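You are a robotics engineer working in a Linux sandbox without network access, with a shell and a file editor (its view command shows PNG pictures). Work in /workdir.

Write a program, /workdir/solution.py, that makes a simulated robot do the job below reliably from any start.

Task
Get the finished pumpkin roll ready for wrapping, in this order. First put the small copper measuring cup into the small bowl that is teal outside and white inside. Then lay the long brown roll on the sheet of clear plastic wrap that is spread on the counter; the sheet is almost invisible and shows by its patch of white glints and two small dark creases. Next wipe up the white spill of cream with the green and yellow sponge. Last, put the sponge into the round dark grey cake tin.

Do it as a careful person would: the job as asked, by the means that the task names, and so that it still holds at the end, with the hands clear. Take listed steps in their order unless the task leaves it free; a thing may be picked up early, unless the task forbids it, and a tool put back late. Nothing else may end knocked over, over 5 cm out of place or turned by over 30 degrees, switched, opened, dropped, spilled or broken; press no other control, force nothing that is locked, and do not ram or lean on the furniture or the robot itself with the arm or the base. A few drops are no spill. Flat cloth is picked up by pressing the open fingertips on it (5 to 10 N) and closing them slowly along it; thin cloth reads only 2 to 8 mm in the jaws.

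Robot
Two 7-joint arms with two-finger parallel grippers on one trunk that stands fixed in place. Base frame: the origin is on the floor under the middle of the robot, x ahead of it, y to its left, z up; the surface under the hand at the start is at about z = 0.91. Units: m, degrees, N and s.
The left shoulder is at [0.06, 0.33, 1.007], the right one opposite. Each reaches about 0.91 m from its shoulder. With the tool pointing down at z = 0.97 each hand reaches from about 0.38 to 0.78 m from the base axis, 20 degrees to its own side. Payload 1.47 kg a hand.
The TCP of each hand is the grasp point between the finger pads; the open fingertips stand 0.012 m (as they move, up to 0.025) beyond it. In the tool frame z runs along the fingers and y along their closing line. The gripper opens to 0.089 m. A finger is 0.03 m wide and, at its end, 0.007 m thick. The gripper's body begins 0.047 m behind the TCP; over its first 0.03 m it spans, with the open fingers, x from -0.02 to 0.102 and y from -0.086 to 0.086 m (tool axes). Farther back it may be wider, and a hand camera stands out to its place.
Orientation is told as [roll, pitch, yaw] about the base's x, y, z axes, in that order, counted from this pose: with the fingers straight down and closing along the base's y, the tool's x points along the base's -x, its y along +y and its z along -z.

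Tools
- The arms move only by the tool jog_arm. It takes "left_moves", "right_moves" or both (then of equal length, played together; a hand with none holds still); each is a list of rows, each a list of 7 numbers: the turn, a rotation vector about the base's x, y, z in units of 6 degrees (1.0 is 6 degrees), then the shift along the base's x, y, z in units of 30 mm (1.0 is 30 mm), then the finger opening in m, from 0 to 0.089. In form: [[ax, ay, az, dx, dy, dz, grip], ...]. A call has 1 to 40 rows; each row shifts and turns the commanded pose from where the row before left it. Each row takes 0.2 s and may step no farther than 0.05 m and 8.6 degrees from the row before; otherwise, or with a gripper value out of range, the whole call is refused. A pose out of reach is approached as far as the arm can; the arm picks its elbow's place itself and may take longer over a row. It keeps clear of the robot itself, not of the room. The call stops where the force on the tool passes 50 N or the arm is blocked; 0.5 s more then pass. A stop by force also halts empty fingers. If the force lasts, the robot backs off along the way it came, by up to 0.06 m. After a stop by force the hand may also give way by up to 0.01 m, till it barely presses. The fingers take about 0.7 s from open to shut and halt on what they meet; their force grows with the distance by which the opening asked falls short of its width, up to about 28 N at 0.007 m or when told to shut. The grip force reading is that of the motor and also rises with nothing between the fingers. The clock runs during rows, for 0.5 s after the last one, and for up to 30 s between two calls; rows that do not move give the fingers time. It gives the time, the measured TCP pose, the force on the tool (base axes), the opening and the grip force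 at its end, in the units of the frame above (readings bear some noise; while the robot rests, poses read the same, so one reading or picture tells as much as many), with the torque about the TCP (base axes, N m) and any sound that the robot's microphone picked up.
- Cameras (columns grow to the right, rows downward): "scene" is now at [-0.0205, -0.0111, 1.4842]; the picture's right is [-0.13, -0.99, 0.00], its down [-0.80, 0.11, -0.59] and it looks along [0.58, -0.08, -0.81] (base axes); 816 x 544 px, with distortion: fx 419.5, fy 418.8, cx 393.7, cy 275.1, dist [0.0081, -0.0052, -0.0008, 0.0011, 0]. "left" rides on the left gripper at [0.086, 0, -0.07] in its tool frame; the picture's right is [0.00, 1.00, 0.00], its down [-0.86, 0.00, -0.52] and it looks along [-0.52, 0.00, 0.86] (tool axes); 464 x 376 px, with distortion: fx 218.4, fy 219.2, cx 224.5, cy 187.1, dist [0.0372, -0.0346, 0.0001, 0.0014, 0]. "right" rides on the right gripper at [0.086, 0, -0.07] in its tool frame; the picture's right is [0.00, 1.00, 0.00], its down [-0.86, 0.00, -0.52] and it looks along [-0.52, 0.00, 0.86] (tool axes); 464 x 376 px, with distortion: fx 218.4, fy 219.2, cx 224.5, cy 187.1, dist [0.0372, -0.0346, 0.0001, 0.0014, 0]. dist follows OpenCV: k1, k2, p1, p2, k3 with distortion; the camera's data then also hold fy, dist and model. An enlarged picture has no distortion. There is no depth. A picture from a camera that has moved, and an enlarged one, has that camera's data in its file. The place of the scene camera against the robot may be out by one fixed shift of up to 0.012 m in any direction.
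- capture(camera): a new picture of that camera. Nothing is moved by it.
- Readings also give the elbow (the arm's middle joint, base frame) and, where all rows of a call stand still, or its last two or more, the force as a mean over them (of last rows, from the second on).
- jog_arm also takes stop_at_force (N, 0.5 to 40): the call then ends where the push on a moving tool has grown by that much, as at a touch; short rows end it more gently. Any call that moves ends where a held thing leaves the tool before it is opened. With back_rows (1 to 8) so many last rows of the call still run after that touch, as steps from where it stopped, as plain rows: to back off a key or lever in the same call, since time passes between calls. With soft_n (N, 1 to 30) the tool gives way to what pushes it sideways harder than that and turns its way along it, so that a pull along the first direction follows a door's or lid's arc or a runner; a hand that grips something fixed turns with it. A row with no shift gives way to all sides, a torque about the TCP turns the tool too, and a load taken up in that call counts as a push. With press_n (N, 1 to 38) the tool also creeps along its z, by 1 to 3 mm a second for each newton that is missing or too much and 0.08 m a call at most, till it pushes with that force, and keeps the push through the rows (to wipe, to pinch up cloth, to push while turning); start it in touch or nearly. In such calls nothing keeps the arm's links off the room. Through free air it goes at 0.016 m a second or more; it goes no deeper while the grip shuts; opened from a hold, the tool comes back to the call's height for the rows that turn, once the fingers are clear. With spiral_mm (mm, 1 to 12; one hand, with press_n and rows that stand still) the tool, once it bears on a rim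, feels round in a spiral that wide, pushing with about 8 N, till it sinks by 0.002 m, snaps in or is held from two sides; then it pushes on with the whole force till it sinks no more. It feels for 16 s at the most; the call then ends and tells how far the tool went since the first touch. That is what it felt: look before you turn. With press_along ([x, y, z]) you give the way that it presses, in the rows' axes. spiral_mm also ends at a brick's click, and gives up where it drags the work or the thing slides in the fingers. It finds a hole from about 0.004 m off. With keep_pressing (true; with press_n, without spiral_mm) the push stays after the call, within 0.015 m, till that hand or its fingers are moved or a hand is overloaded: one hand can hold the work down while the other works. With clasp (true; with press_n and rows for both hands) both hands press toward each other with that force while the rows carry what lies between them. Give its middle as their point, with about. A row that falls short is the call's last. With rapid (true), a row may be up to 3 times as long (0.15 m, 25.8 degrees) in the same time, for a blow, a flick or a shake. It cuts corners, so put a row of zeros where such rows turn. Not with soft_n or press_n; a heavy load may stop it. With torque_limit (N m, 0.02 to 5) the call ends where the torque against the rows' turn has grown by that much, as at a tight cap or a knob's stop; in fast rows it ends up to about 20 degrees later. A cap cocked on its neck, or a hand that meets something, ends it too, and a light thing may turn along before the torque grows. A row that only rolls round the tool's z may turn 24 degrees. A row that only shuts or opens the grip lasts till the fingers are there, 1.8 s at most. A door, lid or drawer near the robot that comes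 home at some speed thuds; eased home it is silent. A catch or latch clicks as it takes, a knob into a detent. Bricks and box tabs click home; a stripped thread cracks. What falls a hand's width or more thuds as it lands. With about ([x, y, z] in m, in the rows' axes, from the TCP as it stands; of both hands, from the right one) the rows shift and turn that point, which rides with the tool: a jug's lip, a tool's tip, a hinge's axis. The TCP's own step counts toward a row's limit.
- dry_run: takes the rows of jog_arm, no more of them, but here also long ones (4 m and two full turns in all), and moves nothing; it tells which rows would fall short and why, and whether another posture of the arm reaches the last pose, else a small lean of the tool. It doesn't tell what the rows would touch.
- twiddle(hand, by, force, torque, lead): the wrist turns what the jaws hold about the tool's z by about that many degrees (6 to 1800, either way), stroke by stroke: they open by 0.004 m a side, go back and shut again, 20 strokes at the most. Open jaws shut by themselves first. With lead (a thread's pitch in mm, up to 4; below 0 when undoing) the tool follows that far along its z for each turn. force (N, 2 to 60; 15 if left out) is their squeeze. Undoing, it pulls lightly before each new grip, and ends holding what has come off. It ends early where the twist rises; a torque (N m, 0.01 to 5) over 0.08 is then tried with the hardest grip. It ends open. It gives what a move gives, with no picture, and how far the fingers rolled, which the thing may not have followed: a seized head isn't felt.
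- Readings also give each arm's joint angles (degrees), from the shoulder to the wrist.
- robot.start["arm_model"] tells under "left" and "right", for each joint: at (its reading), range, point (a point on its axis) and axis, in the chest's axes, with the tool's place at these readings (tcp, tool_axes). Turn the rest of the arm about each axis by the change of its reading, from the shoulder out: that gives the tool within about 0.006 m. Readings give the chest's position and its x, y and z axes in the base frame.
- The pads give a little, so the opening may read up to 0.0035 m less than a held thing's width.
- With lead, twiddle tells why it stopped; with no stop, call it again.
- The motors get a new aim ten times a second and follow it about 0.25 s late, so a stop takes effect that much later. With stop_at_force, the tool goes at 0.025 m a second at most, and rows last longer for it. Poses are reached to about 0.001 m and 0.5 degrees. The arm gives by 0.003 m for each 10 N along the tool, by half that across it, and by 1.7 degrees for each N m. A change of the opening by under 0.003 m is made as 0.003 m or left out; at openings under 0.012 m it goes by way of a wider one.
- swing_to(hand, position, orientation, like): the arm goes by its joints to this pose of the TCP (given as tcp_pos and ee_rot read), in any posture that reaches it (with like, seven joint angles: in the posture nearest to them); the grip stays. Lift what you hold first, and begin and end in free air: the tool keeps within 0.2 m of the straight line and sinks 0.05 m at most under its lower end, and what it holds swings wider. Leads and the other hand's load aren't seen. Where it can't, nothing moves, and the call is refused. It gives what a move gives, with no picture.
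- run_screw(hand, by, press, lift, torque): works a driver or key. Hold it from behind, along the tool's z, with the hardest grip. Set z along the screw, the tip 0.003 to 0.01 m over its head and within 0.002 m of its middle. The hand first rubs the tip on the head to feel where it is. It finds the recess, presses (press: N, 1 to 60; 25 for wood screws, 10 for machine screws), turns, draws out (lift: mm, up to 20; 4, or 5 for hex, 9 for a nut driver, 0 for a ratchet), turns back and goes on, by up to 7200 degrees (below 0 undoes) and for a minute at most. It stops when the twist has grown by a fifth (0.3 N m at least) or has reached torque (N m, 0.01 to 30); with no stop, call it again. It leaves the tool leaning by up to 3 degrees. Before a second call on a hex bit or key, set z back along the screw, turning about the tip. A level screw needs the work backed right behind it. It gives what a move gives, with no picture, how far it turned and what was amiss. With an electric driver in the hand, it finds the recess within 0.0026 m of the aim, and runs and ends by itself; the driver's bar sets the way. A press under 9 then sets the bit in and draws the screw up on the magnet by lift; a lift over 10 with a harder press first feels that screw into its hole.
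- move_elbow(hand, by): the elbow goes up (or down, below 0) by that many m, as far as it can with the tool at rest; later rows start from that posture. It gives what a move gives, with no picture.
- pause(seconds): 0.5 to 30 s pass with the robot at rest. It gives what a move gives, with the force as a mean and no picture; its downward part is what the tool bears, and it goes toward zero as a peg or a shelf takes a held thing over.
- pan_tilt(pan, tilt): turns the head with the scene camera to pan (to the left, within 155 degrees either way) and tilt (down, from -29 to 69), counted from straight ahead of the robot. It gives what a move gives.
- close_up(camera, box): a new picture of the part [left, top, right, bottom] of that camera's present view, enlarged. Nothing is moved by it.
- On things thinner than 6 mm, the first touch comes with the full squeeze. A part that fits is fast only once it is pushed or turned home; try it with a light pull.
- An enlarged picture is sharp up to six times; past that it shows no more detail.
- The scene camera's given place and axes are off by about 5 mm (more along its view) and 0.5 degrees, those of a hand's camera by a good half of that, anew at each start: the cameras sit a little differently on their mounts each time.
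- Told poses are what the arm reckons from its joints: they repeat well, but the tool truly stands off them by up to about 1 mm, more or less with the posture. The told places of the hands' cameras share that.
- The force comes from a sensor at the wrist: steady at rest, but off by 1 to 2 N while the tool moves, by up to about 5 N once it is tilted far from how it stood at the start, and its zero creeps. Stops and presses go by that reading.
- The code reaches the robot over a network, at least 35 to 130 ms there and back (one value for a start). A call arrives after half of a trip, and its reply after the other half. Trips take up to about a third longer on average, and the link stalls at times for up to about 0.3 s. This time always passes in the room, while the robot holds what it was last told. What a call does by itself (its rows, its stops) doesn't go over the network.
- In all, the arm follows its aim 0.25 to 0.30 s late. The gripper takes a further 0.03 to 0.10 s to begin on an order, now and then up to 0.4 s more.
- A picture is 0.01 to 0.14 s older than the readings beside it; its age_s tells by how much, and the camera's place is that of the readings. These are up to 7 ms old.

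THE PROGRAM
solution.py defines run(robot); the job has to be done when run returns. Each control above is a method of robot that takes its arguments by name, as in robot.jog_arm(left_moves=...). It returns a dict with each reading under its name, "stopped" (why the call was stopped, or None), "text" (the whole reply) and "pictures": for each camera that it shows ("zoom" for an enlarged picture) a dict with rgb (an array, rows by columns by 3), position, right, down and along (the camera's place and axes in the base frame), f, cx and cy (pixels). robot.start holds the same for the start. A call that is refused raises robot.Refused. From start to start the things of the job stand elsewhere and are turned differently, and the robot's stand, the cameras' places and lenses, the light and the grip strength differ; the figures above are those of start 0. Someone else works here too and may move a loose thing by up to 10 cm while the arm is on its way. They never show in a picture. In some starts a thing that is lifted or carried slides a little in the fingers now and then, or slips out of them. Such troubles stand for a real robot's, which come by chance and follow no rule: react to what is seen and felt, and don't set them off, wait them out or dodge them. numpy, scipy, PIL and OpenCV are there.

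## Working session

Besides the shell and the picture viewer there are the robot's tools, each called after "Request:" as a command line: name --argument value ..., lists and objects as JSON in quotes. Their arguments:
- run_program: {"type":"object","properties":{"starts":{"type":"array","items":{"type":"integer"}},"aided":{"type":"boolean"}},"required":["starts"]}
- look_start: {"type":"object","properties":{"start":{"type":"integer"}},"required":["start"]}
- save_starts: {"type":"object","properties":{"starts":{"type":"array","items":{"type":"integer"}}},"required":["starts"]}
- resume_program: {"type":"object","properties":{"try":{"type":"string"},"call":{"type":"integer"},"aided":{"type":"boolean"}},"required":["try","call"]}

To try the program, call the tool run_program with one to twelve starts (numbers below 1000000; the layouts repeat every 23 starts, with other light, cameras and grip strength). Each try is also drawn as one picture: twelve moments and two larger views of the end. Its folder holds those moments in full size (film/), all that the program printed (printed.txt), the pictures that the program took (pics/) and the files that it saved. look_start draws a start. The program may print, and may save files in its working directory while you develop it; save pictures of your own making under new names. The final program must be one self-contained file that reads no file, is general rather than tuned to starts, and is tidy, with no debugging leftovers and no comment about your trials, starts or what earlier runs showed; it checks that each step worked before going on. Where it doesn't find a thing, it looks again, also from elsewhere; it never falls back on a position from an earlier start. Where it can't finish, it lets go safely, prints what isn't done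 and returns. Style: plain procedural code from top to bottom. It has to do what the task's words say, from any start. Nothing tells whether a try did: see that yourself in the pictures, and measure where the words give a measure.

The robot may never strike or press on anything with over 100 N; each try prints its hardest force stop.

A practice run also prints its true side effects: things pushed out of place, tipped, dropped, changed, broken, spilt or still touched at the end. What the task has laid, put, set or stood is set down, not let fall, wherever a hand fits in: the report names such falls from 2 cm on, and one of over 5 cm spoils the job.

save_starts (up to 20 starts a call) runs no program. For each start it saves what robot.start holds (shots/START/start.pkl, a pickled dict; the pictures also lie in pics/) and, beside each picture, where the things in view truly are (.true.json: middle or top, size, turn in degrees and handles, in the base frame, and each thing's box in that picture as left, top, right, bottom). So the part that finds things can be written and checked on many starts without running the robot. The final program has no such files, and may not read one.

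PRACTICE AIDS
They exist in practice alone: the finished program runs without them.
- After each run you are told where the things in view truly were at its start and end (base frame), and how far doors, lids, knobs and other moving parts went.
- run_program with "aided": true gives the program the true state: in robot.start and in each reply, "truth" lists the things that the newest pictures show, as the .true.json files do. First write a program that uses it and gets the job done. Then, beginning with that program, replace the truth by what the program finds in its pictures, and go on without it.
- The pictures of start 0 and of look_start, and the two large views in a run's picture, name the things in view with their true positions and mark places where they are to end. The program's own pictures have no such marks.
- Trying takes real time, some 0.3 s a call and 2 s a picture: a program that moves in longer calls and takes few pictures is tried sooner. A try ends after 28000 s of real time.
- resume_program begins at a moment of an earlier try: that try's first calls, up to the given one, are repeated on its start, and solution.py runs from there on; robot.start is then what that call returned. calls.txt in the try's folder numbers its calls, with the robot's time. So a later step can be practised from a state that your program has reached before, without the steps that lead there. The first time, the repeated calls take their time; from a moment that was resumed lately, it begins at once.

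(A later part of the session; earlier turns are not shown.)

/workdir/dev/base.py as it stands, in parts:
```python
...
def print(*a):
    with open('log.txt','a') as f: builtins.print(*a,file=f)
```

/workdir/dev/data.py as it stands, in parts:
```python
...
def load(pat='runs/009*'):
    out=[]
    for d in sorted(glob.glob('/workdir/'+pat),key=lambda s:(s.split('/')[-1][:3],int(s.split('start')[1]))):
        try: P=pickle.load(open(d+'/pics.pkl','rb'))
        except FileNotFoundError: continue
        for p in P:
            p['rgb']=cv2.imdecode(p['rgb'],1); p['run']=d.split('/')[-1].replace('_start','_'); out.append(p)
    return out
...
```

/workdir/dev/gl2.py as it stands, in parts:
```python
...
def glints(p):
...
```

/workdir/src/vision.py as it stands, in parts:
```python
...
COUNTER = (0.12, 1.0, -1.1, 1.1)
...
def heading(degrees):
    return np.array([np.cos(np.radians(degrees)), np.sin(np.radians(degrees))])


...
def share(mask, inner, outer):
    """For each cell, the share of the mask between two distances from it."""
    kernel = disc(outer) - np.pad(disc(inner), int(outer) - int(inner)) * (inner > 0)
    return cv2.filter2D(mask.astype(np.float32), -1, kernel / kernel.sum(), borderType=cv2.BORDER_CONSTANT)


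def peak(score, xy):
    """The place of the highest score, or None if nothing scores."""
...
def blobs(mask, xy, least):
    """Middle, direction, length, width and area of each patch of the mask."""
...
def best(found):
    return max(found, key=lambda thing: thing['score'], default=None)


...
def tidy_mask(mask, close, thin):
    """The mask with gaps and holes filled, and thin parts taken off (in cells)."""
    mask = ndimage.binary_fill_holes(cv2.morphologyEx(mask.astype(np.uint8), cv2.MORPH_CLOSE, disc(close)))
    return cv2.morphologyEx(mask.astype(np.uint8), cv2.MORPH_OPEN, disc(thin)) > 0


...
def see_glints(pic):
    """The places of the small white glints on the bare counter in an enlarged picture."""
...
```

```bash
cd /workdir; cat src/arms.py; cat src/steps.py; cat src/debug.py
```

```text
# ---------------------------------------------------------------- arms

SHOULDER = {'left': np.array([0.06, 0.33]), 'right': np.array([0.06, -0.33])}
DOWN = np.diag([-1.0, 1.0, -1.0])
CAMERA = np.array([0.086, 0.0, -0.07])
OPEN = 0.089
CLEAR = TOP + 0.27
NO_POINTS = np.zeros((0, 2))
SURE = {'cup': 0.42, 'bowl': 0.5, 'roll': 0.45, 'spill': 0.68, 'sponge': 0.45, 'tin': 0.5}

reading = {}    # the newest readings
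aim = {}        # the commanded pose of each hand
opening = {}    # the commanded opening of each hand
taken_at = {}   # for a hand that holds something, the pose at which it took it
known = {}      # the newest sighting of each thing


def pose(xy, z, yaw, lean):
    """A TCP pose: the camera is on the side that yaw names, and the fingers lean that way."""
    return np.array([*xy, z]), Rotation.from_euler('yz', [lean, yaw + 180], degrees=True).as_matrix() @ DOWN


def at_height(goal, z):
    return np.array([*goal[0][:2], z]), goal[1]


def measured(hand):
    turn = Rotation.from_euler('xyz', reading[hand + '_ee_rot'], degrees=True)
    return np.array(reading[hand + '_tcp_pos']), turn.as_matrix() @ DOWN


def difference(start, goal):
    return goal[0] - start[0], Rotation.from_matrix(goal[1] @ start[1].T).as_rotvec(degrees=True)


def outward(hand, place):
    return bearing(place - SHOULDER[hand])


def nearest_hand(*places):
    return min(SHOULDER, key=lambda hand: max(np.linalg.norm(place - SHOULDER[hand]) for place in places))


def rows_through(hand, poses, step):
    rows = []
    for start, goal in zip([aim[hand], *poses], poses):
        shift, turn = difference(start, goal)
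        count = 1 + int(max(np.linalg.norm(shift) / step, np.linalg.norm(turn) / (200 * step)))
        rows += [[*(turn / 6 / count).tolist(), *(shift / 0.03 / count).tolist(), opening[hand]]] * count
    return rows


def in_reach(robot, hand, *poses):
    reply = robot.dry_run(**{hand + '_moves': rows_through(hand, poses, 2.0)})
    return 'every row is in reach' in reply['text']


def move(robot, hand, *poses, step=0.04, **options):
    """Goes through the poses in straight lines; returns whether nothing stopped it."""
    rows = rows_through(hand, poses, step)
    for first in range(0, len(rows), 40):
        reading.update(robot.jog_arm(**{hand + '_moves': rows[first:first + 40]}, **options))
        if reading['stopped']:
            break
    shift, turn = difference(measured(hand), poses[-1])
    astray = np.linalg.norm(shift) > 0.005 or np.linalg.norm(turn) > 2
    aim[hand] = measured(hand) if reading['stopped'] or astray or 'press_n' in options else poses[-1]
    return not reading['stopped']


def set_height(robot, hand, z, **options):
    return move(robot, hand, at_height(aim[hand], z), **options)


def feel_down(robot, hand, z, force):
    """Sinks slowly to z or to a touch, and returns the height reached."""
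    set_height(robot, hand, z, step=0.003, stop_at_force=force)
    return reading[hand + '_tcp_pos'][2]


def set_fingers(robot, hand, *widths):
    reading.update(robot.jog_arm(**{hand + '_moves': [[0, 0, 0, 0, 0, 0, width] for width in widths]}))
    opening[hand] = widths[-1]


def travel(robot, hand, goal):
    """Goes to a high pose over the top of what stands on the counter, with the other hand out of the way."""
    for other in SHOULDER:
        if other != hand:
            park(robot, other)
    rise(robot, hand)
    return move(robot, hand, goal)


def rise(robot, hand):
    """Goes straight up to a clear height, leaning as much as the reach demands."""
    place = aim[hand][0]
    if place[2] > CLEAR - 0.02:
        return
    goal = at_height(aim[hand], CLEAR)
    for lean in (15, 25, 35):
        if in_reach(robot, hand, goal):
            break
        goal = pose(place[:2], CLEAR, outward(hand, place[:2]), lean)
    move(robot, hand, at_height(aim[hand], max(place[2], TOP + 0.12)), goal)


def park_pose(hand):
    return pose((0.42, 1.1 * SHOULDER[hand][1]), TOP + 0.42, 0, 10)


def park(robot, hand):
    if np.linalg.norm(aim[hand][0] - park_pose(hand)[0]) > 0.01:
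        rise(robot, hand)
        move(robot, hand, park_pose(hand))


def get_ready(robot):
    """Raises both hands and brings the arms into a posture with room to turn."""
    reading.update(robot.start)
    for hand in SHOULDER:
        aim[hand], opening[hand] = measured(hand), OPEN
        set_height(robot, hand, max(aim[hand][0][2], TOP + 0.39))
    waiting = list(SHOULDER)
    for hand in waiting * 2:
        if hand not in waiting:
            continue
        position, axes = park_pose(hand)
        orientation = Rotation.from_matrix(axes @ DOWN).as_euler('xyz', degrees=True)
        try:
            reading.update(robot.swing_to(hand=hand, position=position.tolist(), orientation=orientation.tolist(),
                                          like=[0, -20, 0, 80, 0, 100, 0]))
        except robot.Refused:
            continue
        aim[hand] = measured(hand) if reading['stopped'] else (position, axes)
        waiting.remove(hand)


def release(robot, hand, width):
    """Opens no wider than needed, rises out of the way and opens fully."""
    set_fingers(robot, hand, width)
    taken_at.pop(hand, None)
    set_height(robot, hand, max(aim[hand][0][2], TOP + 0.13), step=0.02)
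    set_fingers(robot, hand, OPEN)


# ---------------------------------------------------------------- looking for things

def picture(robot, camera):
    return robot.capture(camera=camera)['pictures'][camera]


def enlarged(robot, hand, place, half):
    """An enlarged picture from a hand's camera, of the counter within some distance of a place."""
    pic = picture(robot, hand)
    spot = np.array([*place, TOP])
    u, v = project(pic, spot)
    span = half * pic['f'] / np.linalg.norm(spot - pic['position'])
    height, width = pic['rgb'].shape[:2]
    box = np.clip([u - 1.2 * span, v - span, u + 1.2 * span, v + span], 0, [width, height, width, height])
    return robot.close_up(camera=hand, box=[int(edge) for edge in box])['pictures']['zoom']


def look_at(robot, hand, place, height=0.38):
    """Brings a hand's camera to that height over the counter, with the place in view beyond the fingers."""
    distance = np.linalg.norm(place - SHOULDER[hand])
    axes = pose(place, TOP, outward(hand, place), np.clip((distance - 0.33) * 120, 0, 31))[1]
    ray = axes @ [-0.1 if hand in taken_at else -0.27, 0, 1]
    position = np.array([*place, TOP]) + ray * height / ray[2] - axes @ CAMERA
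    out = position[:2] - SHOULDER[hand]
    position[:2] = SHOULDER[hand] + out * np.clip(np.linalg.norm(out), 0.24, 0.64) / np.linalg.norm(out)
    position[2] = max(position[2], CLEAR + 0.02 * (hand in taken_at))
    travel(robot, hand, (position, axes))


def sight(pic, name, place, least):
    """The thing in this picture near the place, or None; a sighting is noted."""
    thing = SEE[name](pic, around(place, 0.28))
    if thing is None or thing['score'] < least:
        return None
    known[name] = thing
    return thing


def survey(robot, names):
    """With the hands parked, notes the likeliest place of each thing in the pictures of all cameras."""
    for hand in SHOULDER:
        park(robot, hand)
    pics = [picture(robot, camera) for camera in ('scene', *SHOULDER)]
    for name in names:
        thing = best(filter(None, (SEE[name](pic, COUNTER) for pic in pics)))
        if thing and thing['score'] > 0.3:
            known[name] = thing


def spots(near):
    """Places from which the whole counter within reach is seen, the nearest first."""
    grid = [np.array([x, y]) for x in (0.36, 0.64) for y in np.arange(-0.8, 0.81, 0.32) if x < 0.5 or abs(y) < 0.7]
    return sorted(grid, key=lambda spot: np.linalg.norm(spot - near))


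def guesses(robot, name):
    """Places worth a close look: the last sighting, what a new survey and the head find, then everywhere."""
    last = known.pop(name, None)
    if last:
        yield last['xy']
    survey(robot, [name])
    if name in known:
        yield known.pop(name)['xy']
    for pan in (-40, 40, 0):
        robot.pan_tilt(pan=pan, tilt=48)
        thing = SEE[name](picture(robot, 'scene'), COUNTER)
        if thing and thing['score'] > 0.3:
            yield thing['xy']
    yield from spots(last['xy'] if last else np.array([0.4, 0.0]))


def find(robot, name, hand=None):
    """The thing as a hand's camera sees it from above."""
    for place in guesses(robot, name):
        for _ in range(3):
            looker = hand if hand and np.linalg.norm(place - SHOULDER[hand]) < 0.85 else nearest_hand(place)
            look_at(robot, looker, place)
            thing = sight(picture(robot, looker), name, place, 0.25)
            if thing is None:
                break
            if np.linalg.norm(thing['xy'] - place) < 0.04 and thing['score'] > SURE[name]:
                return thing
            place = known.pop(name)['xy']
    raise RuntimeError(f'the {name} was not found')


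def rough_place(robot, name):
    return (known.get(name) or find(robot, name))['xy']


def find_wrap(robot, near, covered):
    """The sheet, from the glints of several views that close in on its middle."""
    for place in (near, *spots(near)):
        glints = NO_POINTS
        for view in range(4):
            hand = nearest_hand(place)
            look_at(robot, hand, place, 0.45 - 0.03 * (view % 2))
            glints = np.vstack([glints, see_glints(enlarged(robot, hand, place, 0.25))])
            patch = glint_patch(glints, covered)
            if patch is None:
                break
            if view and np.linalg.norm(patch['xy'] - place) < 0.03 and patch['area'] > 0.07:
                return patch
            place = patch['xy']
    raise RuntimeError('the plastic wrap was not found')


def home_in(robot, hand, name, pose_for, z, least):
    """Hovers at z over the thing until it is seen right below; returns the pose for it, or None if it is gone."""
    goal = pose_for(robot, hand, known[name])
    for _ in range(4):
        pic = picture(robot, hand)
        thing = sight(pic if hand in taken_at else centred_on_fingers(pic), name, goal[0][:2], least)
        if thing is None:
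            return None
        goal = pose_for(robot, hand, thing)
        shift, turn = difference(aim[hand], at_height(goal, z))
        if np.linalg.norm(shift) > 0.04:
            return None
        move(robot, hand, at_height(goal, z))
        if np.linalg.norm(shift) < 0.008 and np.linalg.norm(turn) < 8:
            return goal
    return None


# ---------------------------------------------------------------- taking and setting down

HOVER = {'cup': TOP + 0.12, 'roll': TOP + 0.17, 'sponge': TOP + 0.13, 'bowl': TOP + 0.14, 'tin': TOP + 0.2}


def half_turn_toward(yaw, wanted):
    """The yaw or its opposite, whichever is nearer to the wanted one."""
    return wanted + (yaw - wanted + 90) % 180 - 90


def first_in_reach(robot, hand, goals, hover_z):
    for goal in goals:
        if in_reach(robot, hand, at_height(goal, hover_z), goal):
            return goal
    raise RuntimeError(f'a place is out of reach of the {hand} hand')


def grip_pose(robot, hand, place, z, yaw, leans, hover_z):
    """The first reachable pose at the place, with the camera on either end of the given line."""
    yaw = half_turn_toward(yaw, outward(hand, place))
    goals = [pose(place, z, side, lean) for side in (yaw, yaw + 180) for lean in leans]
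    return first_in_reach(robot, hand, goals, hover_z)


def off_the_bowl(place, least):
    """The place, moved out to the least distance from the bowl's middle if it is close beside the bowl."""
    away = place - known['bowl']['xy']
    gap = np.linalg.norm(away)
    return place + away / gap * (least - gap) if 0.05 < gap < least else place


def cup_pose(robot, hand, cup):
    """The pose with the least turn that leaves room between the jaws and both the handle and the bowl."""
    place, facing = off_the_bowl(cup['xy'], 0.088), bearing(aim[hand][1][:, 0])
    obstacles = [known['bowl']['xy'] + BOWL_R * heading(angle) for angle in range(0, 360, 5)]
    if cup['upright']:
        obstacles += [cup['xy'] + 0.042 * heading(cup['yaw'] + angle) for angle in (-12, 12)]
    costs = {}
    for turn in range(-180, 180, 10):
        along, across = ((obstacles - place) @ heading(facing + turn + side) for side in (0, 90))
        for lean in (15, 8, 0, 25):
            room = np.max([along - 0.015 - 0.0003 * lean, -along - 0.015 - 0.0006 * lean, abs(across) - 0.047], axis=0)
            costs[facing + turn, lean] = abs(turn) + 2 * abs(lean - 15) - 12000 * min(room.min(), 0.006)
    z = CUP_RIM + (0.011 if np.linalg.norm(place - known['bowl']['xy']) < 0.05 else 0.003)
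    return first_in_reach(robot, hand, [pose(place, z, *key) for key in sorted(costs, key=costs.get)], HOVER['cup'])


def roll_pose(robot, hand, roll):
    return grip_pose(robot, hand, roll['xy'], TOP + 0.034, roll['yaw'], (10, 18, 3), HOVER['roll'])


def sponge_pose(robot, hand, sponge):
    return grip_pose(robot, hand, sponge['xy'], SPONGE_TOP + 0.002, sponge['yaw'], (4, 0, 14, -8), HOVER['sponge'])


def bowl_pose(robot, hand, bowl):
    goals = [pose(bowl['xy'], TOP + 0.025, outward(hand, bowl['xy']), lean) for lean in (20, 26, 32, 10, 0)]
    return first_in_reach(robot, hand, goals, HOVER['bowl'])


def tin_pose(robot, hand, tin):
    out = outward(hand, tin['xy'])
    goals = [pose(tin['xy'] - 0.01 * heading(out), TOP + 0.03, out, lean) for lean in (6, 14, 24, 0)]
    return first_in_reach(robot, hand, goals, HOVER['tin'])


def come_down_to(robot, hand, goal):
    """Goes to a low pose from straight above, as far as the reach allows."""
    rise(robot, hand)
    for z in (CLEAR, CLEAR - 0.05):
        if in_reach(robot, hand, at_height(goal, z), goal):
            return move(robot, hand, at_height(goal, z), goal)
    return move(robot, hand, goal)


def reach_round(robot, hand, name, pose_for, width):
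    """Brings the open fingers down round the thing; a finger that brushes it is moved aside."""
    come_down_to(robot, hand, at_height(pose_for(robot, hand, find(robot, name, hand)), HOVER[name]))
    goal = home_in(robot, hand, name, pose_for, HOVER[name], 0.4)
    if goal is None:
        return False
    opening[hand], z, closing = width, goal[0][2], goal[1][:, 1]
    set_height(robot, hand, z + 0.05, step=0.02)
    unloaded = np.array(reading[hand + '_wrist_force'])
    for _ in range(6):
        if feel_down(robot, hand, z, 3.0) < z + 0.004:
            taken_at[hand] = aim[hand]
            return True
        sideways = (reading[hand + '_wrist_force'] - unloaded) @ closing
        if abs(sideways) < 0.4:
            break
        move(robot, hand, (aim[hand][0] + 0.002 * np.sign(sideways) * closing + [0, 0, 0.003], goal[1]))
    release(robot, hand, width)
    return False


def still_held(robot, hand):
    """Whether the hand holds its thing; if not, it opens and rises."""
    if reading[hand + '_grasp_force'] > 1.0 and reading[hand + '_grip_width'] > 0.02:
        return True
    release(robot, hand, min(reading[hand + '_grip_width'] + 0.01, OPEN))
    return False


def carry(robot, hand, *poses, step=0.025):
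    move(robot, hand, *poses, step=step)
    return still_held(robot, hand)


def set_down_in(robot, hand, name, pose_for, slack):
    """Carries what the hand holds over the bowl or the tin, lowers it to a touch and lets go."""
    for _ in range(4):
        over = at_height(pose_for(robot, hand, known[name]), HOVER[name])
        if aim[hand][0][2] > HOVER[name]:
            come_down_to(robot, hand, over)
        else:
            move(robot, hand, at_height(aim[hand], HOVER[name]), over, step=0.025)
        if not still_held(robot, hand):
            return
        goal = home_in(robot, hand, name, pose_for, HOVER[name], 0.25)
        if goal:
            if not carry(robot, hand, at_height(goal, TOP + 0.115)):
                return
            if feel_down(robot, hand, goal[0][2], 2.0) < TOP + 0.068:
                release(robot, hand, min(reading[hand + '_grip_width'] + slack, OPEN))
                return
        find(robot, name, hand)
    raise RuntimeError(f'the way into the {name} is blocked')


def lies_in(robot, hand, name, vessel, radius):
    place = find(robot, vessel, hand)['xy']
    thing = sight(picture(robot, hand), name, place, 0.3)
    return thing is not None and np.linalg.norm(thing['xy'] - place) < radius


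# ---------------------------------------------------------------- the job

def put_cup_in_bowl(robot):
    """Returns the place where the cup stood."""
    stood = rough_place(robot, 'cup')
    for _ in range(6):
        hand = nearest_hand(rough_place(robot, 'cup'), rough_place(robot, 'bowl'))
        find(robot, 'bowl', hand)
        if not reach_round(robot, hand, 'cup', cup_pose, 0.08):
            continue
        set_fingers(robot, hand, 0.07, 0.062, 0.054, 0.045 if known['cup']['upright'] else 0.016)
        if still_held(robot, hand):
            set_down_in(robot, hand, 'bowl', bowl_pose, 0.009)
            if lies_in(robot, hand, 'cup', 'bowl', 0.045):
                return stood
    raise RuntimeError('the cup did not come to stay in the bowl')


def lay_roll_on_wrap(robot, first_guess):
    wrap = find_wrap(robot, first_guess, NO_POINTS)
    for _ in range(6):
        hand = nearest_hand(rough_place(robot, 'roll'), wrap['xy'])
        if not reach_round(robot, hand, 'roll', roll_pose, OPEN):
            continue
        # The soft roll is squeezed in two light stages, only as far as its weight needs.
        low = aim[hand][0][2]
        set_fingers(robot, hand, 0.082, 0.076, 0.07, 0.064)
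        set_height(robot, hand, low + 0.012, step=0.006)
        set_fingers(robot, hand, 0.059, 0.054)
        lifted = at_height(aim[hand], low + 0.06)
        over = np.array([*wrap['xy'], low + 0.06]), lifted[1]
        if not (carry(robot, hand, lifted, step=0.012) and carry(robot, hand, over, step=0.015)):
            continue
        feel_down(robot, hand, low, 7.0)
        release(robot, hand, OPEN)
        known['roll']['xy'] = wrap['xy']
        roll = find(robot, 'roll', hand)
        wrap = find_wrap(robot, wrap['xy'], roll['points'])
        if np.linalg.norm(roll['xy'] - wrap['xy']) < 0.05:
            return
    raise RuntimeError('the roll did not come to lie on the wrap')


def hold_sponge(robot, *places):
    """The hand that holds the sponge; if none does, the one nearest to it and to the places takes it."""
    for hand in list(taken_at):
        if still_held(robot, hand):
            return hand
    for _ in range(6):
        hand = nearest_hand(rough_place(robot, 'sponge'), *places)
        if reach_round(robot, hand, 'sponge', sponge_pose, 0.078):
            set_fingers(robot, hand, 0.068, 0.058, 0.047)
            if carry(robot, hand, at_height(aim[hand], HOVER['sponge'])):
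                return hand
    raise RuntimeError('the sponge could not be picked up')


def rub(robot, hand, spill):
    """Rubs the sponge to and fro over the spill in three lanes that run past the tin."""
    out, held = outward(hand, spill['xy']), taken_at[hand][1]
    goals = []
    for yaw in (half_turn_toward(bearing(known['tin']['xy'] - spill['xy']), out), out):
        turn = Rotation.from_euler('z', yaw - bearing(held[:, 0]), degrees=True)
        goals.append((np.array([*spill['xy'], TOP + 0.06]), turn.as_matrix() @ held))
    goal = first_in_reach(robot, hand, goals, HOVER['sponge'])
    come_down_to(robot, hand, goal)
    if not still_held(robot, hand):
        return
    z = feel_down(robot, hand, TOP + 0.026, 3.0)
    lengthwise, crosswise = heading(bearing(goal[1][:, 0])), heading(bearing(goal[1][:, 1]))
    length, width = (abs((spill['points'] - spill['xy']) @ way).max() for way in (lengthwise, crosswise))
    lane = max(length - 0.028, 0.01)
    ends = [spill['xy'] + offset * lengthwise + side * (width + 0.02) * crosswise
            for offset in (0, lane, -lane) for side in (1, -1, 1)]
    move(robot, hand, *((np.array([*end, z]), goal[1]) for end in (*ends, spill['xy'])),
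         step=0.014, press_n=5, press_along=[0, 0, -1])
    carry(robot, hand, at_height(aim[hand], HOVER['sponge']))


def wipe_spill(robot):
    """Returns whether the counter looks clean afterwards."""
    hand = nearest_hand(*(rough_place(robot, name) for name in ('spill', 'sponge', 'tin')))
    tin, spill = find(robot, 'tin', hand), find(robot, 'spill', hand)
    for attempt in range(4):
        hand = hold_sponge(robot, spill['xy'], tin['xy'])
        rub(robot, hand, spill)
        look_at(robot, hand, spill['xy'] + 0.04 * (attempt % 2) * heading(90), 0.38)
        if cream_left(enlarged(robot, hand, spill['xy'], 0.1), spill) < 0.00005:
            return True
    return False


def put_sponge_in_tin(robot):
    for _ in range(5):
        hand = hold_sponge(robot, rough_place(robot, 'tin'))
        find(robot, 'tin', hand)
        set_down_in(robot, hand, 'tin', tin_pose, 0.026)
        if lies_in(robot, hand, 'sponge', 'tin', 0.07):
            return
    raise RuntimeError('the sponge did not come to stay in the tin')


def clear_hands(robot):
    """Sets down whatever is still held where it was taken, and parks both hands."""
    for hand, place in list(taken_at.items()):
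        move(robot, hand, at_height(aim[hand], max(aim[hand][0][2], TOP + 0.1)))
        move(robot, hand, at_height(place, aim[hand][0][2]), at_height(place, place[0][2] + 0.05), step=0.02)
        feel_down(robot, hand, place[0][2], 4.0)
        release(robot, hand, OPEN)
    for hand in SHOULDER:
        park(robot, hand)


def run(robot):
    to_do = ['cup into bowl', 'roll onto wrap', 'wiping up the spill', 'sponge into tin']
    try:
        get_ready(robot)
        survey(robot, SEE)
        cup_stood = put_cup_in_bowl(robot)
        to_do.remove('cup into bowl')
        lay_roll_on_wrap(robot, cup_stood)
        to_do.remove('roll onto wrap')
        if wipe_spill(robot):
            to_do.remove('wiping up the spill')
        put_sponge_in_tin(robot)
        to_do.remove('sponge into tin')
    except (RuntimeError, robot.Refused) as trouble:
        print(f'Stopped: {trouble}.')
    try:
        clear_hands(robot)
    except robot.Refused as refusal:
        print(f'The hands could not be parked: {refusal}')
    print(f'Not done: {", ".join(to_do)}.' if to_do else 'All four steps are done.')


# ======== dev logging
import pickle as _pk, traceback as _tb
_P=[]; _T={}; _F=open('log.txt','w'); _ctx=['']
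def _log(*a): _F.write(' '.join(str(x) for x in a)+'\n'); _F.flush()
_K=dict(cup='cup',bowl='cereal',tin='tin',roll='roll',sponge='sponge',spill='roll')
class _R:
    def __init__(s,r): s.r=r; s.start=r.start; s.Refused=r.Refused; s.n=0; s.tr(r.start)
    def tr(s,o):
        for t in o.get('truth',None) or []:
            q=_T.get(t['name'])
            if q and np.linalg.norm(np.subtract(q['centre'],t['centre']))>.004 and not any(np.linalg.norm(np.subtract(o[h+'_tcp_pos'],t['centre']))<.05 and o[h+'_grasp_force']>2 for h in SHOULDER if h+'_tcp_pos' in o): _log('   TRUTH',t['name'],q['centre'],'->',t['centre'],t.get('tilt',''))
            _T[t['name']]=t
    def __getattr__(s,n):
        f=getattr(s.r,n)
        def g(**k):
            if AUDIT and n=='jog_arm' and len(k)==1 and any(abs(v)>1e-3 for v in list(k.values())[0][0][:6]) and 'roll' not in _ctx[0]: k['stop_at_force']=4
            o=f(**k); s.n+=1; s.tr(o)
            if n in('capture','close_up'):
                p=dict(list(o['pictures'].values())[0]); p['rgb']=cv2.imencode('.png',p['rgb'])[1]
                p.update(tag=_tb.extract_stack()[-3].name,cam=k['camera'],truth=o.get('truth',[]),all=dict(_T),n=s.n,ctx=_ctx[0],zoom=n=='close_up'); _P.append(p)
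            elif n=='dry_run':
                if 'every row' not in o['text']: _log(s.n,'dry',_tb.extract_stack()[-3].name,o['text'][:110].replace('\n',' '))
            else:
                h=k.get('hand') or ('left' if 'left_moves' in k else 'right')
                _log(s.n,'%.1f'%o['time'],'/'.join(x.name for x in _tb.extract_stack()[-4:-1] if x.name!='move'),h[0],np.round(o[h+'_tcp_pos'],3).tolist(),[round(v) for v in o[h+'_ee_rot']],'F',o[h+'_wrist_force'],'w',o[h+'_grip_width'],o[h+'_grasp_force'],'STOP '+o['stopped'][:90] if o['stopped'] else '', [v for kk,v in o.items() if 'sound' in kk or 'heard' in kk] or '')
            return o
        return g
def _wrap(name,f):
    def g(pic,area):
        r=f(pic,area); t=[t for k,t in _T.items() if _K[name] in k]; e=''
        if _P: _P[-1].setdefault('want',[]).append((name,area))
        if r and t and name!='spill':
            c=np.array(t[0]['centre'][:2])-(.009*heading(t[0]['yaw']) if name=='cup' else 0); e='err '+str(np.round((r['xy']-c)*1e3,1))
        _log('   see',name,r and {k:np.round(np.asarray(v,float),3).tolist() for k,v in r.items() if k not in('points','mask')},e); return r
    return g
for _n in SEE: SEE[_n]=_wrap(_n,SEE[_n])
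_gp=glint_patch
def glint_patch(g,c):
    r=_gp(g,c); _log('   wrap',len(g),r and (np.round(r['xy'],3),round(r['area'],3))); return r
_cl=cream_left
def cream_left(p,s):
    r=_cl(p,s); _log('   cream cm2',round(r*1e4,2)); return r
def _step(f):
    def g(*a): _ctx[0]=f.__name__; _log('==',f.__name__); return f(*a)
    return g
put_cup_in_bowl,lay_roll_on_wrap,wipe_spill,put_sponge_in_tin=map(_step,(put_cup_in_bowl,lay_roll_on_wrap,wipe_spill,put_sponge_in_tin))
_run=run
def run(robot):
    try: _run(_R(robot))
    finally: _pk.dump(_P,open('pics.pkl','wb'))
```

```bash
cd /workdir; cat src/exp_drop.py; grep -h "STOP" runs/01[4-7]*/log.txt | sed 's/.*STOP/STOP/' | cut -c1-100 | sed 's/[0-9.]\+/N/g' | sort | uniq -c | sort -rn | head; grep -n -B3 -A6 "left the tool" runs/016_start70123/log.txt | cut -c1-220; cat dev/t5.py; cat dev/t13.py; cat dev/data.py
```

```text
import random
def _tr(k): return [t for n,t in _T.items() if k in n][0]
def _cup(pic,area):
    if _P: _P[-1].setdefault('want',[]).append(('cup',area))
    t=_tr('copper'); up=t['tilt']<30 or t['tilt']>150
    return dict(xy=np.array(t['centre'][:2])-(.009*heading(t['yaw']) if up else 0),yaw=t['yaw'],upright=up,score=.9)
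def _sp(pic,area):
    if _P: _P[-1].setdefault('want',[]).append(('sponge',area))
    t=_tr('sponge'); c=np.array(t['corners'])[:,:2]; e=[c[i]-c[i-1] for i in range(4)]; l=max(e,key=np.linalg.norm)
    return dict(xy=np.array(t['centre'][:2]),yaw=bearing(l),score=.9)
SEE['cup']=_cup; SEE['sponge']=_sp
def drop(robot,hand,poses,step,frac,w):
    rows=[list(r) for r in rows_through(hand,poses,step)]; k=max(3,int(len(rows)*frac)); rows=rows[:k+2]
    for r in rows[k:]: r[6]=w
    reading.update(robot.jog_arm(**{hand+'_moves':rows[:40]})); aim[hand]=measured(hand); opening[hand]=w
    release(robot,hand,w); picture(robot,'scene')
def _run(robot):
    rnd=random.Random(int(robot.start['right_tcp_pos'][0]*1e5))
    get_ready(robot); picture(robot,'scene'); survey(robot,SEE); hand='right'; home=known['cup']['xy']
    try:
      for k in range(9):
        find(robot,'bowl',hand); t=_tr('copper'); print('cup',t['centre'],t['tilt'],'gap %.3f'%np.linalg.norm(_cup(0,0)['xy']-known['bowl']['xy']),end=' ')
        if t['centre'][2]<.8: break
        inb=np.linalg.norm(_cup(0,0)['xy']-known['bowl']['xy'])<.05
        ok=reach_round(robot,hand,'cup',cup_pose,.072 if inb else .08); print('reach',ok,[round(v) for v in reading[hand+'_ee_rot']],end=' ')
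        if not ok: print(); continue
        set_fingers(robot,hand,.066,.058,.045,.016); print('w',reading[hand+'_grip_width'],reading[hand+'_grasp_force'],end=' ')
        if not still_held(robot,hand): print(); continue
        p=aim[hand][0]; move(robot,hand,(np.array([*off_the_bowl(p[:2],.11),p[2]+.003]),aim[hand][1]),step=.015)
        print('lift',carry(robot,hand,at_height(aim[hand],HOVER['bowl'])),'bowl',_tr('cereal')['centre'],_tr('cereal')['tilt'])
        if np.linalg.norm(p[:2]-known['bowl']['xy'])<.2: move(robot,hand,(np.array([*home,HOVER['bowl']]),aim[hand][1]),step=.025)
        over=at_height(bowl_pose(robot,hand,known['bowl']),HOVER['bowl'])
        drop(robot,hand,[over,at_height(over,HOVER['bowl']-.001)],.025,rnd.uniform(.2,1),reading[hand+'_grip_width']+.006)
    except RuntimeError as e: print(e)
    try:
      hand=nearest_hand(known['sponge']['xy'],known['tin']['xy'])
      for k in range(6):
        t=_tr('sponge'); print('sponge',t['centre'],t['top_z'],'gap %.3f'%np.linalg.norm(t['centre'][:2]-known['tin']['xy']),end=' ')
        if t['centre'][2]<.8: break
        ok=reach_round(robot,hand,'sponge',sponge_pose,.078); print('reach',ok,end=' ')
        if not ok: print(); continue
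        set_fingers(robot,hand,.068,.058,.047 if t['top_z']<.96 else .02); print('lift',carry(robot,hand,at_height(aim[hand],HOVER['sponge'])))
        if hand not in taken_at: continue
        rise(robot,hand); to=known['spill']['xy'] if k%2==0 else known['tin']['xy']
        drop(robot,hand,[pose(to,CLEAR,outward(hand,to),5)],.04,rnd.uniform(.2,1),.066)
      find(robot,'sponge',hand)
    except RuntimeError as e: print(e)
     87 STOP stopped in row N (right hand): the force on the tool changed by as much as was asked; the 
     59 STOP stopped in row N (left hand): the force on the tool changed by as much as was asked; the  
     20 STOP stopped in row N (right hand): the force on the tool changed by as much as was asked; the  
      8 STOP stopped in row N (left hand): the force on the tool changed by as much as was asked; the c 
      3 STOP stopped in row N (right hand): the held thing left the tool; the commanded pose is now the 
      2 STOP stopped in row N (right hand): the held thing left the tool; the commanded pose is now th 
73-75 87.0 g/lay_roll_on_wrap/set_fingers r [0.379, -0.159, 0.958] [0, 10, -174] F [-0.7, -0.5, 2.4] w 0.056 6.9  
74-76 88.4 lay_roll_on_wrap/carry r [0.378, -0.159, 1.005] [0, 10, -174] F [0.0, 0.1, -7.6] w 0.0549 4.5  
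75-   TRUTH pumpkin roll [0.38, -0.161, 0.975] -> [0.445, -0.368, 0.947] 
76:77 92.3 lay_roll_on_wrap/carry r [0.454, -0.394, 1.007] [-1, 10, -174] F [-0.8, 0.8, 2.2] w 0.0543 1.4 STOP stopped in row 18 (right hand): the held thing left the tool; the commanded pose is now th 
77-78 95.0 feel_down/set_height r [0.455, -0.394, 0.992] [-1, 10, -174] F [-1.2, 1.3, 5.1] w 0.0543 1.4 STOP stopped in row 10 (right hand): the force on the tool changed by as much as was asked; the 
78-   TRUTH pumpkin roll [0.446, -0.367, 0.944] -> [0.444, -0.36, 0.945] 
79-79 96.7 lay_roll_on_wrap/release/set_fingers r [0.455, -0.394, 0.991] [-1, 10, -174] F [0.0, -0.2, 0.2] w 0.0885 0.1  
80-80 97.9 release/set_height r [0.454, -0.394, 1.037] [-1, 10, -174] F [0.0, -0.4, 0.0] w 0.0885 0.1  
81-81 98.7 lay_roll_on_wrap/release/set_fingers r [0.454, -0.394, 1.037] [-1, 10, -174] F [-0.2, -0.3, 0.0] w 0.0885 0.0  
82-83 100.4 travel/rise r [0.454, -0.394, 1.176] [-1, 10, -174] F [0.1, 0.0, -0.4] w 0.0885 0.1  
from ev import *
from vision import *
P=[p for p in load('runs/014*')+load('runs/012*') if p['zoom'] and 'roll' in p['ctx']]
P+=[p for p in allpics(False) if p['tag']=='wrapz']
def glint_patch(glints, hidden=np.zeros((0,2)), k=0.3):
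    cell = 0.005
    edges = np.arange(COUNTER[0], COUNTER[1], cell), np.arange(COUNTER[2], COUNTER[3], cell)
    xy = np.dstack(np.meshgrid(edges[0][1:], edges[1][1:], indexing='ij')) - cell / 2
    density = share(np.histogram2d(*glints.T, edges)[0] > 0, 0, 9)
    strewn = density > max(k * density.max(), 0.02)
    strewn |= np.histogram2d(*hidden.T, edges)[0] > 0
    return best({**blob, 'xy': blob['points'].mean(axis=0), 'score': blob['area']}
                for blob in blobs(tidy_mask(strewn, 10, 8), xy, 0.01))
ims=[];lab=[]; acc={}
for p in P:
    w=[t for k,t in p['all'].items() if 'wrap' in k][0]; W=np.array(w['corners'])[:,:2]; c=np.array(w['centre'][:2])
    r=[t for k,t in p['all'].items() if 'roll' in k][0]
    g=V.see_glints(p); hid=np.zeros((0,2))
    if np.linalg.norm(r['centre'][:2]-c)<.1:
        a,b_=np.meshgrid(np.arange(-.125,.125,.002),np.arange(-.04,.04,.002)); hid=r['centre'][:2]+a.reshape(-1,1)*heading(5)+b_.reshape(-1,1)*heading(5+90)
    else:
        g=acc[p['run']]=np.vstack([acc.get(p['run'],np.zeros((0,2))),g])
    s=''
    for k in (.2,.3,.25):
        b=glint_patch(g,hid,k); s+=' | '+str(b and (np.round((b['xy']-c)*1e3),round(float(b['area']),3)))
    print(p['run'],len(hid)>0,len(g),s)
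    v=np.zeros((220,220,3),np.uint8); px=lambda q:np.c_[(c[1]-q[:,1])*330+110,(c[0]-q[:,0])*330+110].astype(np.int32)
    if b:
        for q in px(b['points']): cv2.circle(v,(int(q[0]),int(q[1])),1,(0,70,0),-1)
    for q in px(g): cv2.circle(v,(int(q[0]),int(q[1])),0,(255,255,255),-1)
    cv2.polylines(v,[px(c+np.array([[.18,.15],[.18,-.15],[-.18,-.15],[-.18,.15]]))],True,(255,0,0),1); ims.append(v); lab.append(p['run'])
sheet(ims,8,220,labels=lab)
from ev import *
from vision import *
ims=[];lab=[]
for run in ('016_start69','016_start70123','015_start57'):
  P=[p for p in load('runs/'+run) if p['zoom'] and 'roll' in p['ctx']][:2]
  for p in P:
    w=[t for k,t in p['all'].items() if 'wrap' in k][0]; c=np.array(w['centre'][:2])
    f,_=V.flatten(p,p['rgb'].astype(np.float32),V.TOP,V.around(c,.225),.0015); f=np.nan_to_num(f).astype(np.uint8)
    for q in (see_glints(p)-c)/.0015+150: cv2.circle(f,(int(q[1]),int(q[0])),0,(255,0,0),-1)
    cv2.rectangle(f,(50,30),(250,270),(0,255,0),1); ims.append(f[::-1,::-1]); lab.append(p['run'])
sheet(ims,6,300,labels=lab)
import pickle,glob,cv2,numpy as np
def load(pat='runs/009*'):
    out=[]
    for d in sorted(glob.glob('/workdir/'+pat),key=lambda s:(s.split('/')[-1][:3],int(s.split('start')[1]))):
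        try: P=pickle.load(open(d+'/pics.pkl','rb'))
        except FileNotFoundError: continue
        for p in P:
            p['rgb']=cv2.imdecode(p['rgb'],1); p['run']=d.split('/')[-1].replace('_start','_'); out.append(p)
    return out
def sheet(ims,cols,w,out='/workdir/dev/v.jpg',labels=None):
    R=[]
    for k,im in enumerate(ims):
        if im.ndim==2: im=np.dstack([im]*3)
        im=np.ascontiguousarray(np.clip(im,0,255).astype(np.uint8)[...,::-1]); im=cv2.resize(im,(w,int(im.shape[0]*w/im.shape[1])),interpolation=cv2.INTER_AREA)
        if labels: cv2.putText(im,str(labels[k]),(3,13),0,.42,(0,255,255),1)
        R.append(im)
    H=max(i.shape[0] for i in R); n=-(-len(R)//cols); W=np.zeros((n*H,cols*w,3),np.uint8)
    for k,i in enumerate(R): W[k//cols*H:k//cols*H+i.shape[0],k%cols*w:k%cols*w+w]=i
    cv2.imwrite(out,W,[1,92])
```

```bash
cd /workdir/dev; cat ev.py | head -30; cat > gl.py <<'E'
import sys; sys.path.insert(0,'/workdir/src')
from data import *
import vision as V
out={}
for pat in ('runs/014*','runs/015*','runs/016*'):
  for p in load(pat):
    if not(p['zoom'] and 'roll' in p['ctx']): continue
    w=[t for k,t in p['all'].items() if 'wrap' in k][0]; r=[t for k,t in p['all'].items() if 'roll' in k][0]
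    c=np.array(w['centre'][:2]); on=np.linalg.norm(r['centre'][:2]-c)<.1
    d=out.setdefault(p['run'],dict(c=c,W=np.array(w['corners'])[:,:2],pre=[],post=[],roll=None))
    d['post' if on else 'pre'].append(V.see_glints(p))
    if on: d['roll']=r
pickle.dump(out,open('gl.pkl','wb'))
for k,d in out.items(): print(k,[len(g) for g in d['pre']],[len(g) for g in d['post']],np.round(np.ptp(d['W'],axis=0),3))
E
python gl.py
```

```text
import sys,pickle,json,time; sys.path.insert(0,'/workdir/src')
from data import *
import vision as V
def allpics(shots=True,pat='runs/009*'):
    P=load(pat)
    for run in set(p['run'] for p in P):
        T={}
        for p in P:
            if p['run']==run: T.update({t['name']:t for t in p['truth']})
        for p in P:
            if p['run']==run: p['all']=T
    if shots:
      for s in range(40):
        d=pickle.load(open(f'/workdir/shots/{s}/start.pkl','rb')); T={}
        for ss in (s%23,s%23+23):
          if ss<40:
            for c in ['scene','left','right']:
                for t in json.load(open(f'/workdir/shots/{ss}/pics/000_{c}.true.json'))['things']: T.setdefault(t['name'],t)
        for c in ['scene','left','right']:
            p=dict(d['pictures'][c]); p.update(run='s%d'%s,cam=c,tag='start',all=T,truth=json.load(open(f'/workdir/shots/{s}/pics/000_{c}.true.json'))['things']); P.append(p)
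    return P
KEY=dict(cup='cup',bowl='cereal',tin='tin',roll='roll',sponge='sponge',spill='roll')
def truth(p,name):
    t=[t for k,t in p['all'].items() if KEY[name] in k]
    if not t: return None
    t=t[0]; c=np.array(t['centre'][:2]); yaw=t.get('yaw',0)
    if name=='cup': c=c-.009*V.heading(yaw)
    if name=='spill': c=c+[-.035,.14]
    return c,yaw,t
if __name__=='__main__':
014_2 [2218, 2417] [1741] [0.36 0.3 ]
014_5 [1001, 969] [748] [0.36 0.3 ]
014_10 [729, 770, 769] [588] [0.36 0.3 ]
014_14 [689, 888, 1045] [873] [0.36 0.3 ]
014_15 [2188, 2172] [1725] [0.36 0.3 ]
014_17 [2208, 2169, 2301] [1833] [0.36 0.3 ]
015_47 [1106, 1237] [1075, 1057] [0.36 0.3 ]
015_49 [1156, 1022] [1042, 980] [0.36 0.3 ]
015_50 [1358, 1657] [1386, 1277] [0.36 0.3 ]
015_52 [1393, 1945] [1731, 1615] [0.36 0.3 ]
015_53 [1155, 1178] [1010, 1099] [0.36 0.3 ]
015_54 [1851, 1972] [1602, 1577] [0.36 0.3 ]
015_55 [884, 1494, 1577] [1249, 1404] [0.36 0.3 ]
015_57 [598, 698] [655, 705] [0.36 0.3 ]
015_58 [1741, 2110] [1637, 1755] [0.36 0.3 ]
015_59 [1377, 2003] [1636, 1825] [0.36 0.3 ]
015_62 [1373, 1390] [1571, 1201] [0.36 0.3 ]
015_64 [1400, 1323] [1104, 1180] [0.36 0.3 ]
016_65 [854, 1120] [910, 907] [0.36 0.3 ]
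016_66 [1050, 1313] [1003, 980] [0.36 0.3 ]
016_67 [1683, 1649] [1521, 1578] [0.36 0.3 ]
016_68 [943, 1229] [1188, 1076] [0.36 0.3 ]
016_69 [1002, 921] [919, 897] [0.36 0.3 ]
016_2011 [1273, 1488, 1584] [1080, 1167] [0.36 0.3 ]
016_3517 [1564, 1470] [1352, 1418] [0.36 0.3 ]
016_48211 [1097, 1065, 1177] [1067, 1115] [0.36 0.3 ]
016_70123 [533, 615] [551, 488] [0.36 0.3 ]
016_251877 [796, 942] [860, 854] [0.36 0.3 ]
016_904413 [959, 908] [732, 751] [0.36 0.3 ]
```

```bash
cd /workdir/dev; cat > t14.py <<'E'
import sys; sys.path.insert(0,'/workdir/src')
from data import *
from vision import *
D=pickle.load(open('gl.pkl','rb'))
def patch(glints, covered, mode, k, floor):
    cell = 0.005
    edges = np.arange(COUNTER[0], COUNTER[1], cell), np.arange(COUNTER[2], COUNTER[3], cell)
    xy = np.dstack(np.meshgrid(edges[0][1:], edges[1][1:], indexing='ij')) - cell / 2
    hit=np.histogram2d(*glints.T, edges)[0] > 0
    density = share(hit, 0, 9)
    ref=density.max() if mode[0]=='m' else np.median(density[hit])
    strewn = (density > max(k * ref, floor)) | (np.histogram2d(*covered.T, edges)[0] > 0)
    b=best({**blob, 'score': blob['area']} for blob in blobs(tidy_mask(strewn, 10, 8), xy, 0.01))
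    if mode[1]=='c': b['xy']=b['points'].mean(0)
    if mode[1]=='p':
        q=xy[hit&b['mask']]; b['xy']=np.percentile(q,[2,98],axis=0).mean(0)
    if mode[1]=='h':
        h=cv2.convexHull((b['points']*1000).astype(np.float32)); m=cv2.moments(h); b['xy']=np.array([m['m10'],m['m01']])/m['m00']/1000
    return b
for mode,k,fl in [('mc',.2,.02),('mr',.2,.02),('mh',.2,.02),('mp',.2,.02),('mc',.1,.02),('mr',.1,.02),('mp',.1,.02),('dc',.25,.015),('dr',.25,.015),('dp',.25,.015),('dh',.25,.015),('dc',.15,.01),('dp',.15,.01),('dc',.35,.015)]:
    E=[];A=[];F=[];B=[]
    for r,d in D.items():
        b=patch(np.vstack(d['pre']),np.zeros((0,2)),mode,k,fl); E.append((b['xy']-d['c'])*1e3); A.append(b['area'])
        a,b_=np.meshgrid(np.arange(-.125,.125,.002),np.arange(-.04,.04,.002)); hid=d['roll']['centre'][:2]+a.reshape(-1,1)*heading(5)+b_.reshape(-1,1)*heading(95)
        b=patch(np.vstack(d['post']),hid,mode,k,fl); F.append((b['xy']-d['c'])*1e3); B.append(b['area'])
    E=np.array(E);F=np.array(F)
    print(mode,k,fl,'pre',E.mean(0).round(),abs(E).max(0).round(),np.round([min(A),max(A)],3),'post',F.mean(0).round(),abs(F).max(0).round(),np.round([min(B),max(B)],3))
E
python t14.py
```

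```text
mc 0.2 0.02 pre [10. -5.] [34. 15.] [0.089 0.13 ] post [12. -2.] [45.  9.] [0.085 0.133]
mr 0.2 0.02 pre [ 3. -8.] [24. 29.] [0.089 0.13 ] post [ 5. -3.] [46. 36.] [0.085 0.133]
mh 0.2 0.02 pre [ 8. -6.] [30. 18.] [0.089 0.13 ] post [11. -3.] [41. 15.] [0.085 0.133]
mp 0.2 0.02 pre [ 4. -6.] [17. 29.] [0.089 0.13 ] post [ 5. -3.] [30. 24.] [0.085 0.133]
mc 0.1 0.02 pre [11. -3.] [64. 25.] [0.121 0.179] post [9. 0.] [39. 37.] [0.12  0.187]
mr 0.1 0.02 pre [ 8. -6.] [82. 58.] [0.121 0.179] post [ 7. -1.] [51. 41.] [0.12  0.187]
mp 0.1 0.02 pre [ 9. -3.] [71. 33.] [0.121 0.179] post [ 4. -5.] [33. 90.] [0.12  0.187]
dc 0.25 0.015 pre [10. -3.] [56. 24.] [0.117 0.169] post [ 7. -2.] [25. 13.] [0.126 0.15 ]
dr 0.25 0.015 pre [ 7. -6.] [78. 51.] [0.117 0.169] post [ 5. -4.] [46. 37.] [0.126 0.15 ]
dp 0.25 0.015 pre [ 9. -5.] [69. 32.] [0.117 0.169] post [ 4. -9.] [25. 26.] [0.126 0.15 ]
dh 0.25 0.015 pre [12. -3.] [68. 29.] [0.117 0.169] post [ 7. -3.] [32. 17.] [0.126 0.15 ]
dc 0.15 0.01 pre [14.  0.] [74. 62.] [0.129 0.204] post [6. 5.] [44. 48.] [0.137 0.195]
dp 0.15 0.01 pre [14. -1.] [ 71. 101.] [0.129 0.204] post [6. 2.] [83. 90.] [0.137 0.195]
dc 0.35 0.015 pre [10. -4.] [41. 24.] [0.106 0.146] post [ 9. -2.] [28. 10.] [0.116 0.143]
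```

```bash
cd /workdir/dev; cat > t15.py <<'E'
import sys; sys.path.insert(0,'/workdir/src')
from data import *
from vision import *
D=pickle.load(open('gl.pkl','rb'))
def patch(glints, covered, rad, k, sz):
    cell = 0.005
    edges = np.arange(COUNTER[0], COUNTER[1], cell), np.arange(COUNTER[2], COUNTER[3], cell)
    xy = np.dstack(np.meshgrid(edges[0][1:], edges[1][1:], indexing='ij')) - cell / 2
    hit=np.histogram2d(*glints.T, edges)[0] > 0
    density = share(hit, 0, rad)
    strewn=np.maximum(np.minimum(density/(k*np.median(density[hit])),1),np.histogram2d(*covered.T, edges)[0] > 0)
    out=[]
    steps=np.arange(-50,51)*cell; off=np.dstack(np.meshgrid(steps,steps,indexing='ij'))
    for yaw in range(0,180,10):
        ker=((abs(off@heading(yaw))<sz[0]/2)&(abs(off@heading(yaw+90))<sz[1]/2)).astype(np.float32)
        s=cv2.filter2D(strewn,-1,ker/ker.sum(),borderType=cv2.BORDER_CONSTANT)
        out.append({**peak(s,xy),'yaw':yaw})
    return best(out)
for rad,k,sz in [(4,.5,(.36,.3)),(4,1,(.36,.3)),(6,.5,(.36,.3)),(6,1,(.36,.3)),(3,1,(.36,.3)),(4,1,(.38,.32)),(4,2,(.36,.3)),(2,1,(.36,.3))]:
    E=[];A=[];F=[];B=[];Y=[]
    for r,d in D.items():
        b=patch(np.vstack(d['pre']),np.zeros((0,2)),rad,k,sz); E.append((b['xy']-d['c'])*1e3); A.append(b['score']); Y.append(b['yaw'])
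        a,b_=np.meshgrid(np.arange(-.125,.125,.002),np.arange(-.04,.04,.002)); hid=d['roll']['centre'][:2]+a.reshape(-1,1)*heading(5)+b_.reshape(-1,1)*heading(95)
        b=patch(np.vstack(d['post']),hid,rad,k,sz); F.append((b['xy']-d['c'])*1e3); B.append(b['score'])
    E=np.array(E);F=np.array(F)
    print(rad,k,sz,'pre',E.mean(0).round(),abs(E).max(0).round(),np.round([min(A),max(A)],3),'post',F.mean(0).round(),abs(F).max(0).round(),np.round([min(B),max(B)],3),sorted(set(Y)))
E
python t15.py
```

```text
4 0.5 (0.36, 0.3) pre [ 3. -4.] [17. 12.] [0.73  0.974] post [ 5. -2.] [13.  8.] [0.684 0.906] [0]
4 1 (0.36, 0.3) pre [ 3. -3.] [17. 11.] [0.526 0.851] post [ 4. -1.] [13.  8.] [0.539 0.777] [0]
6 0.5 (0.36, 0.3) pre [ 5. -5.] [18. 16.] [0.845 0.986] post [ 7. -1.] [22.  9.] [0.811 0.952] [0]
6 1 (0.36, 0.3) pre [ 4. -4.] [18. 12.] [0.638 0.881] post [ 7. -1.] [22.  9.] [0.645 0.832] [0]
3 1 (0.36, 0.3) pre [ 3. -3.] [17. 11.] [0.467 0.816] post [ 4. -1.] [13.  7.] [0.497 0.729] [0]
4 1 (0.38, 0.32) pre [ 2. -0.] [18.  8.] [0.493 0.802] post [2. 0.] [12.  8.] [0.502 0.727] [0]
4 2 (0.36, 0.3) pre [ 3. -3.] [17. 11.] [0.302 0.476] post [ 5. -0.] [13.  8.] [0.396 0.535] [0]
2 1 (0.36, 0.3) pre [ 2. -2.] [13.  7.] [0.331 0.707] post [ 4. -1.] [12.  6.] [0.392 0.661] [0]
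```

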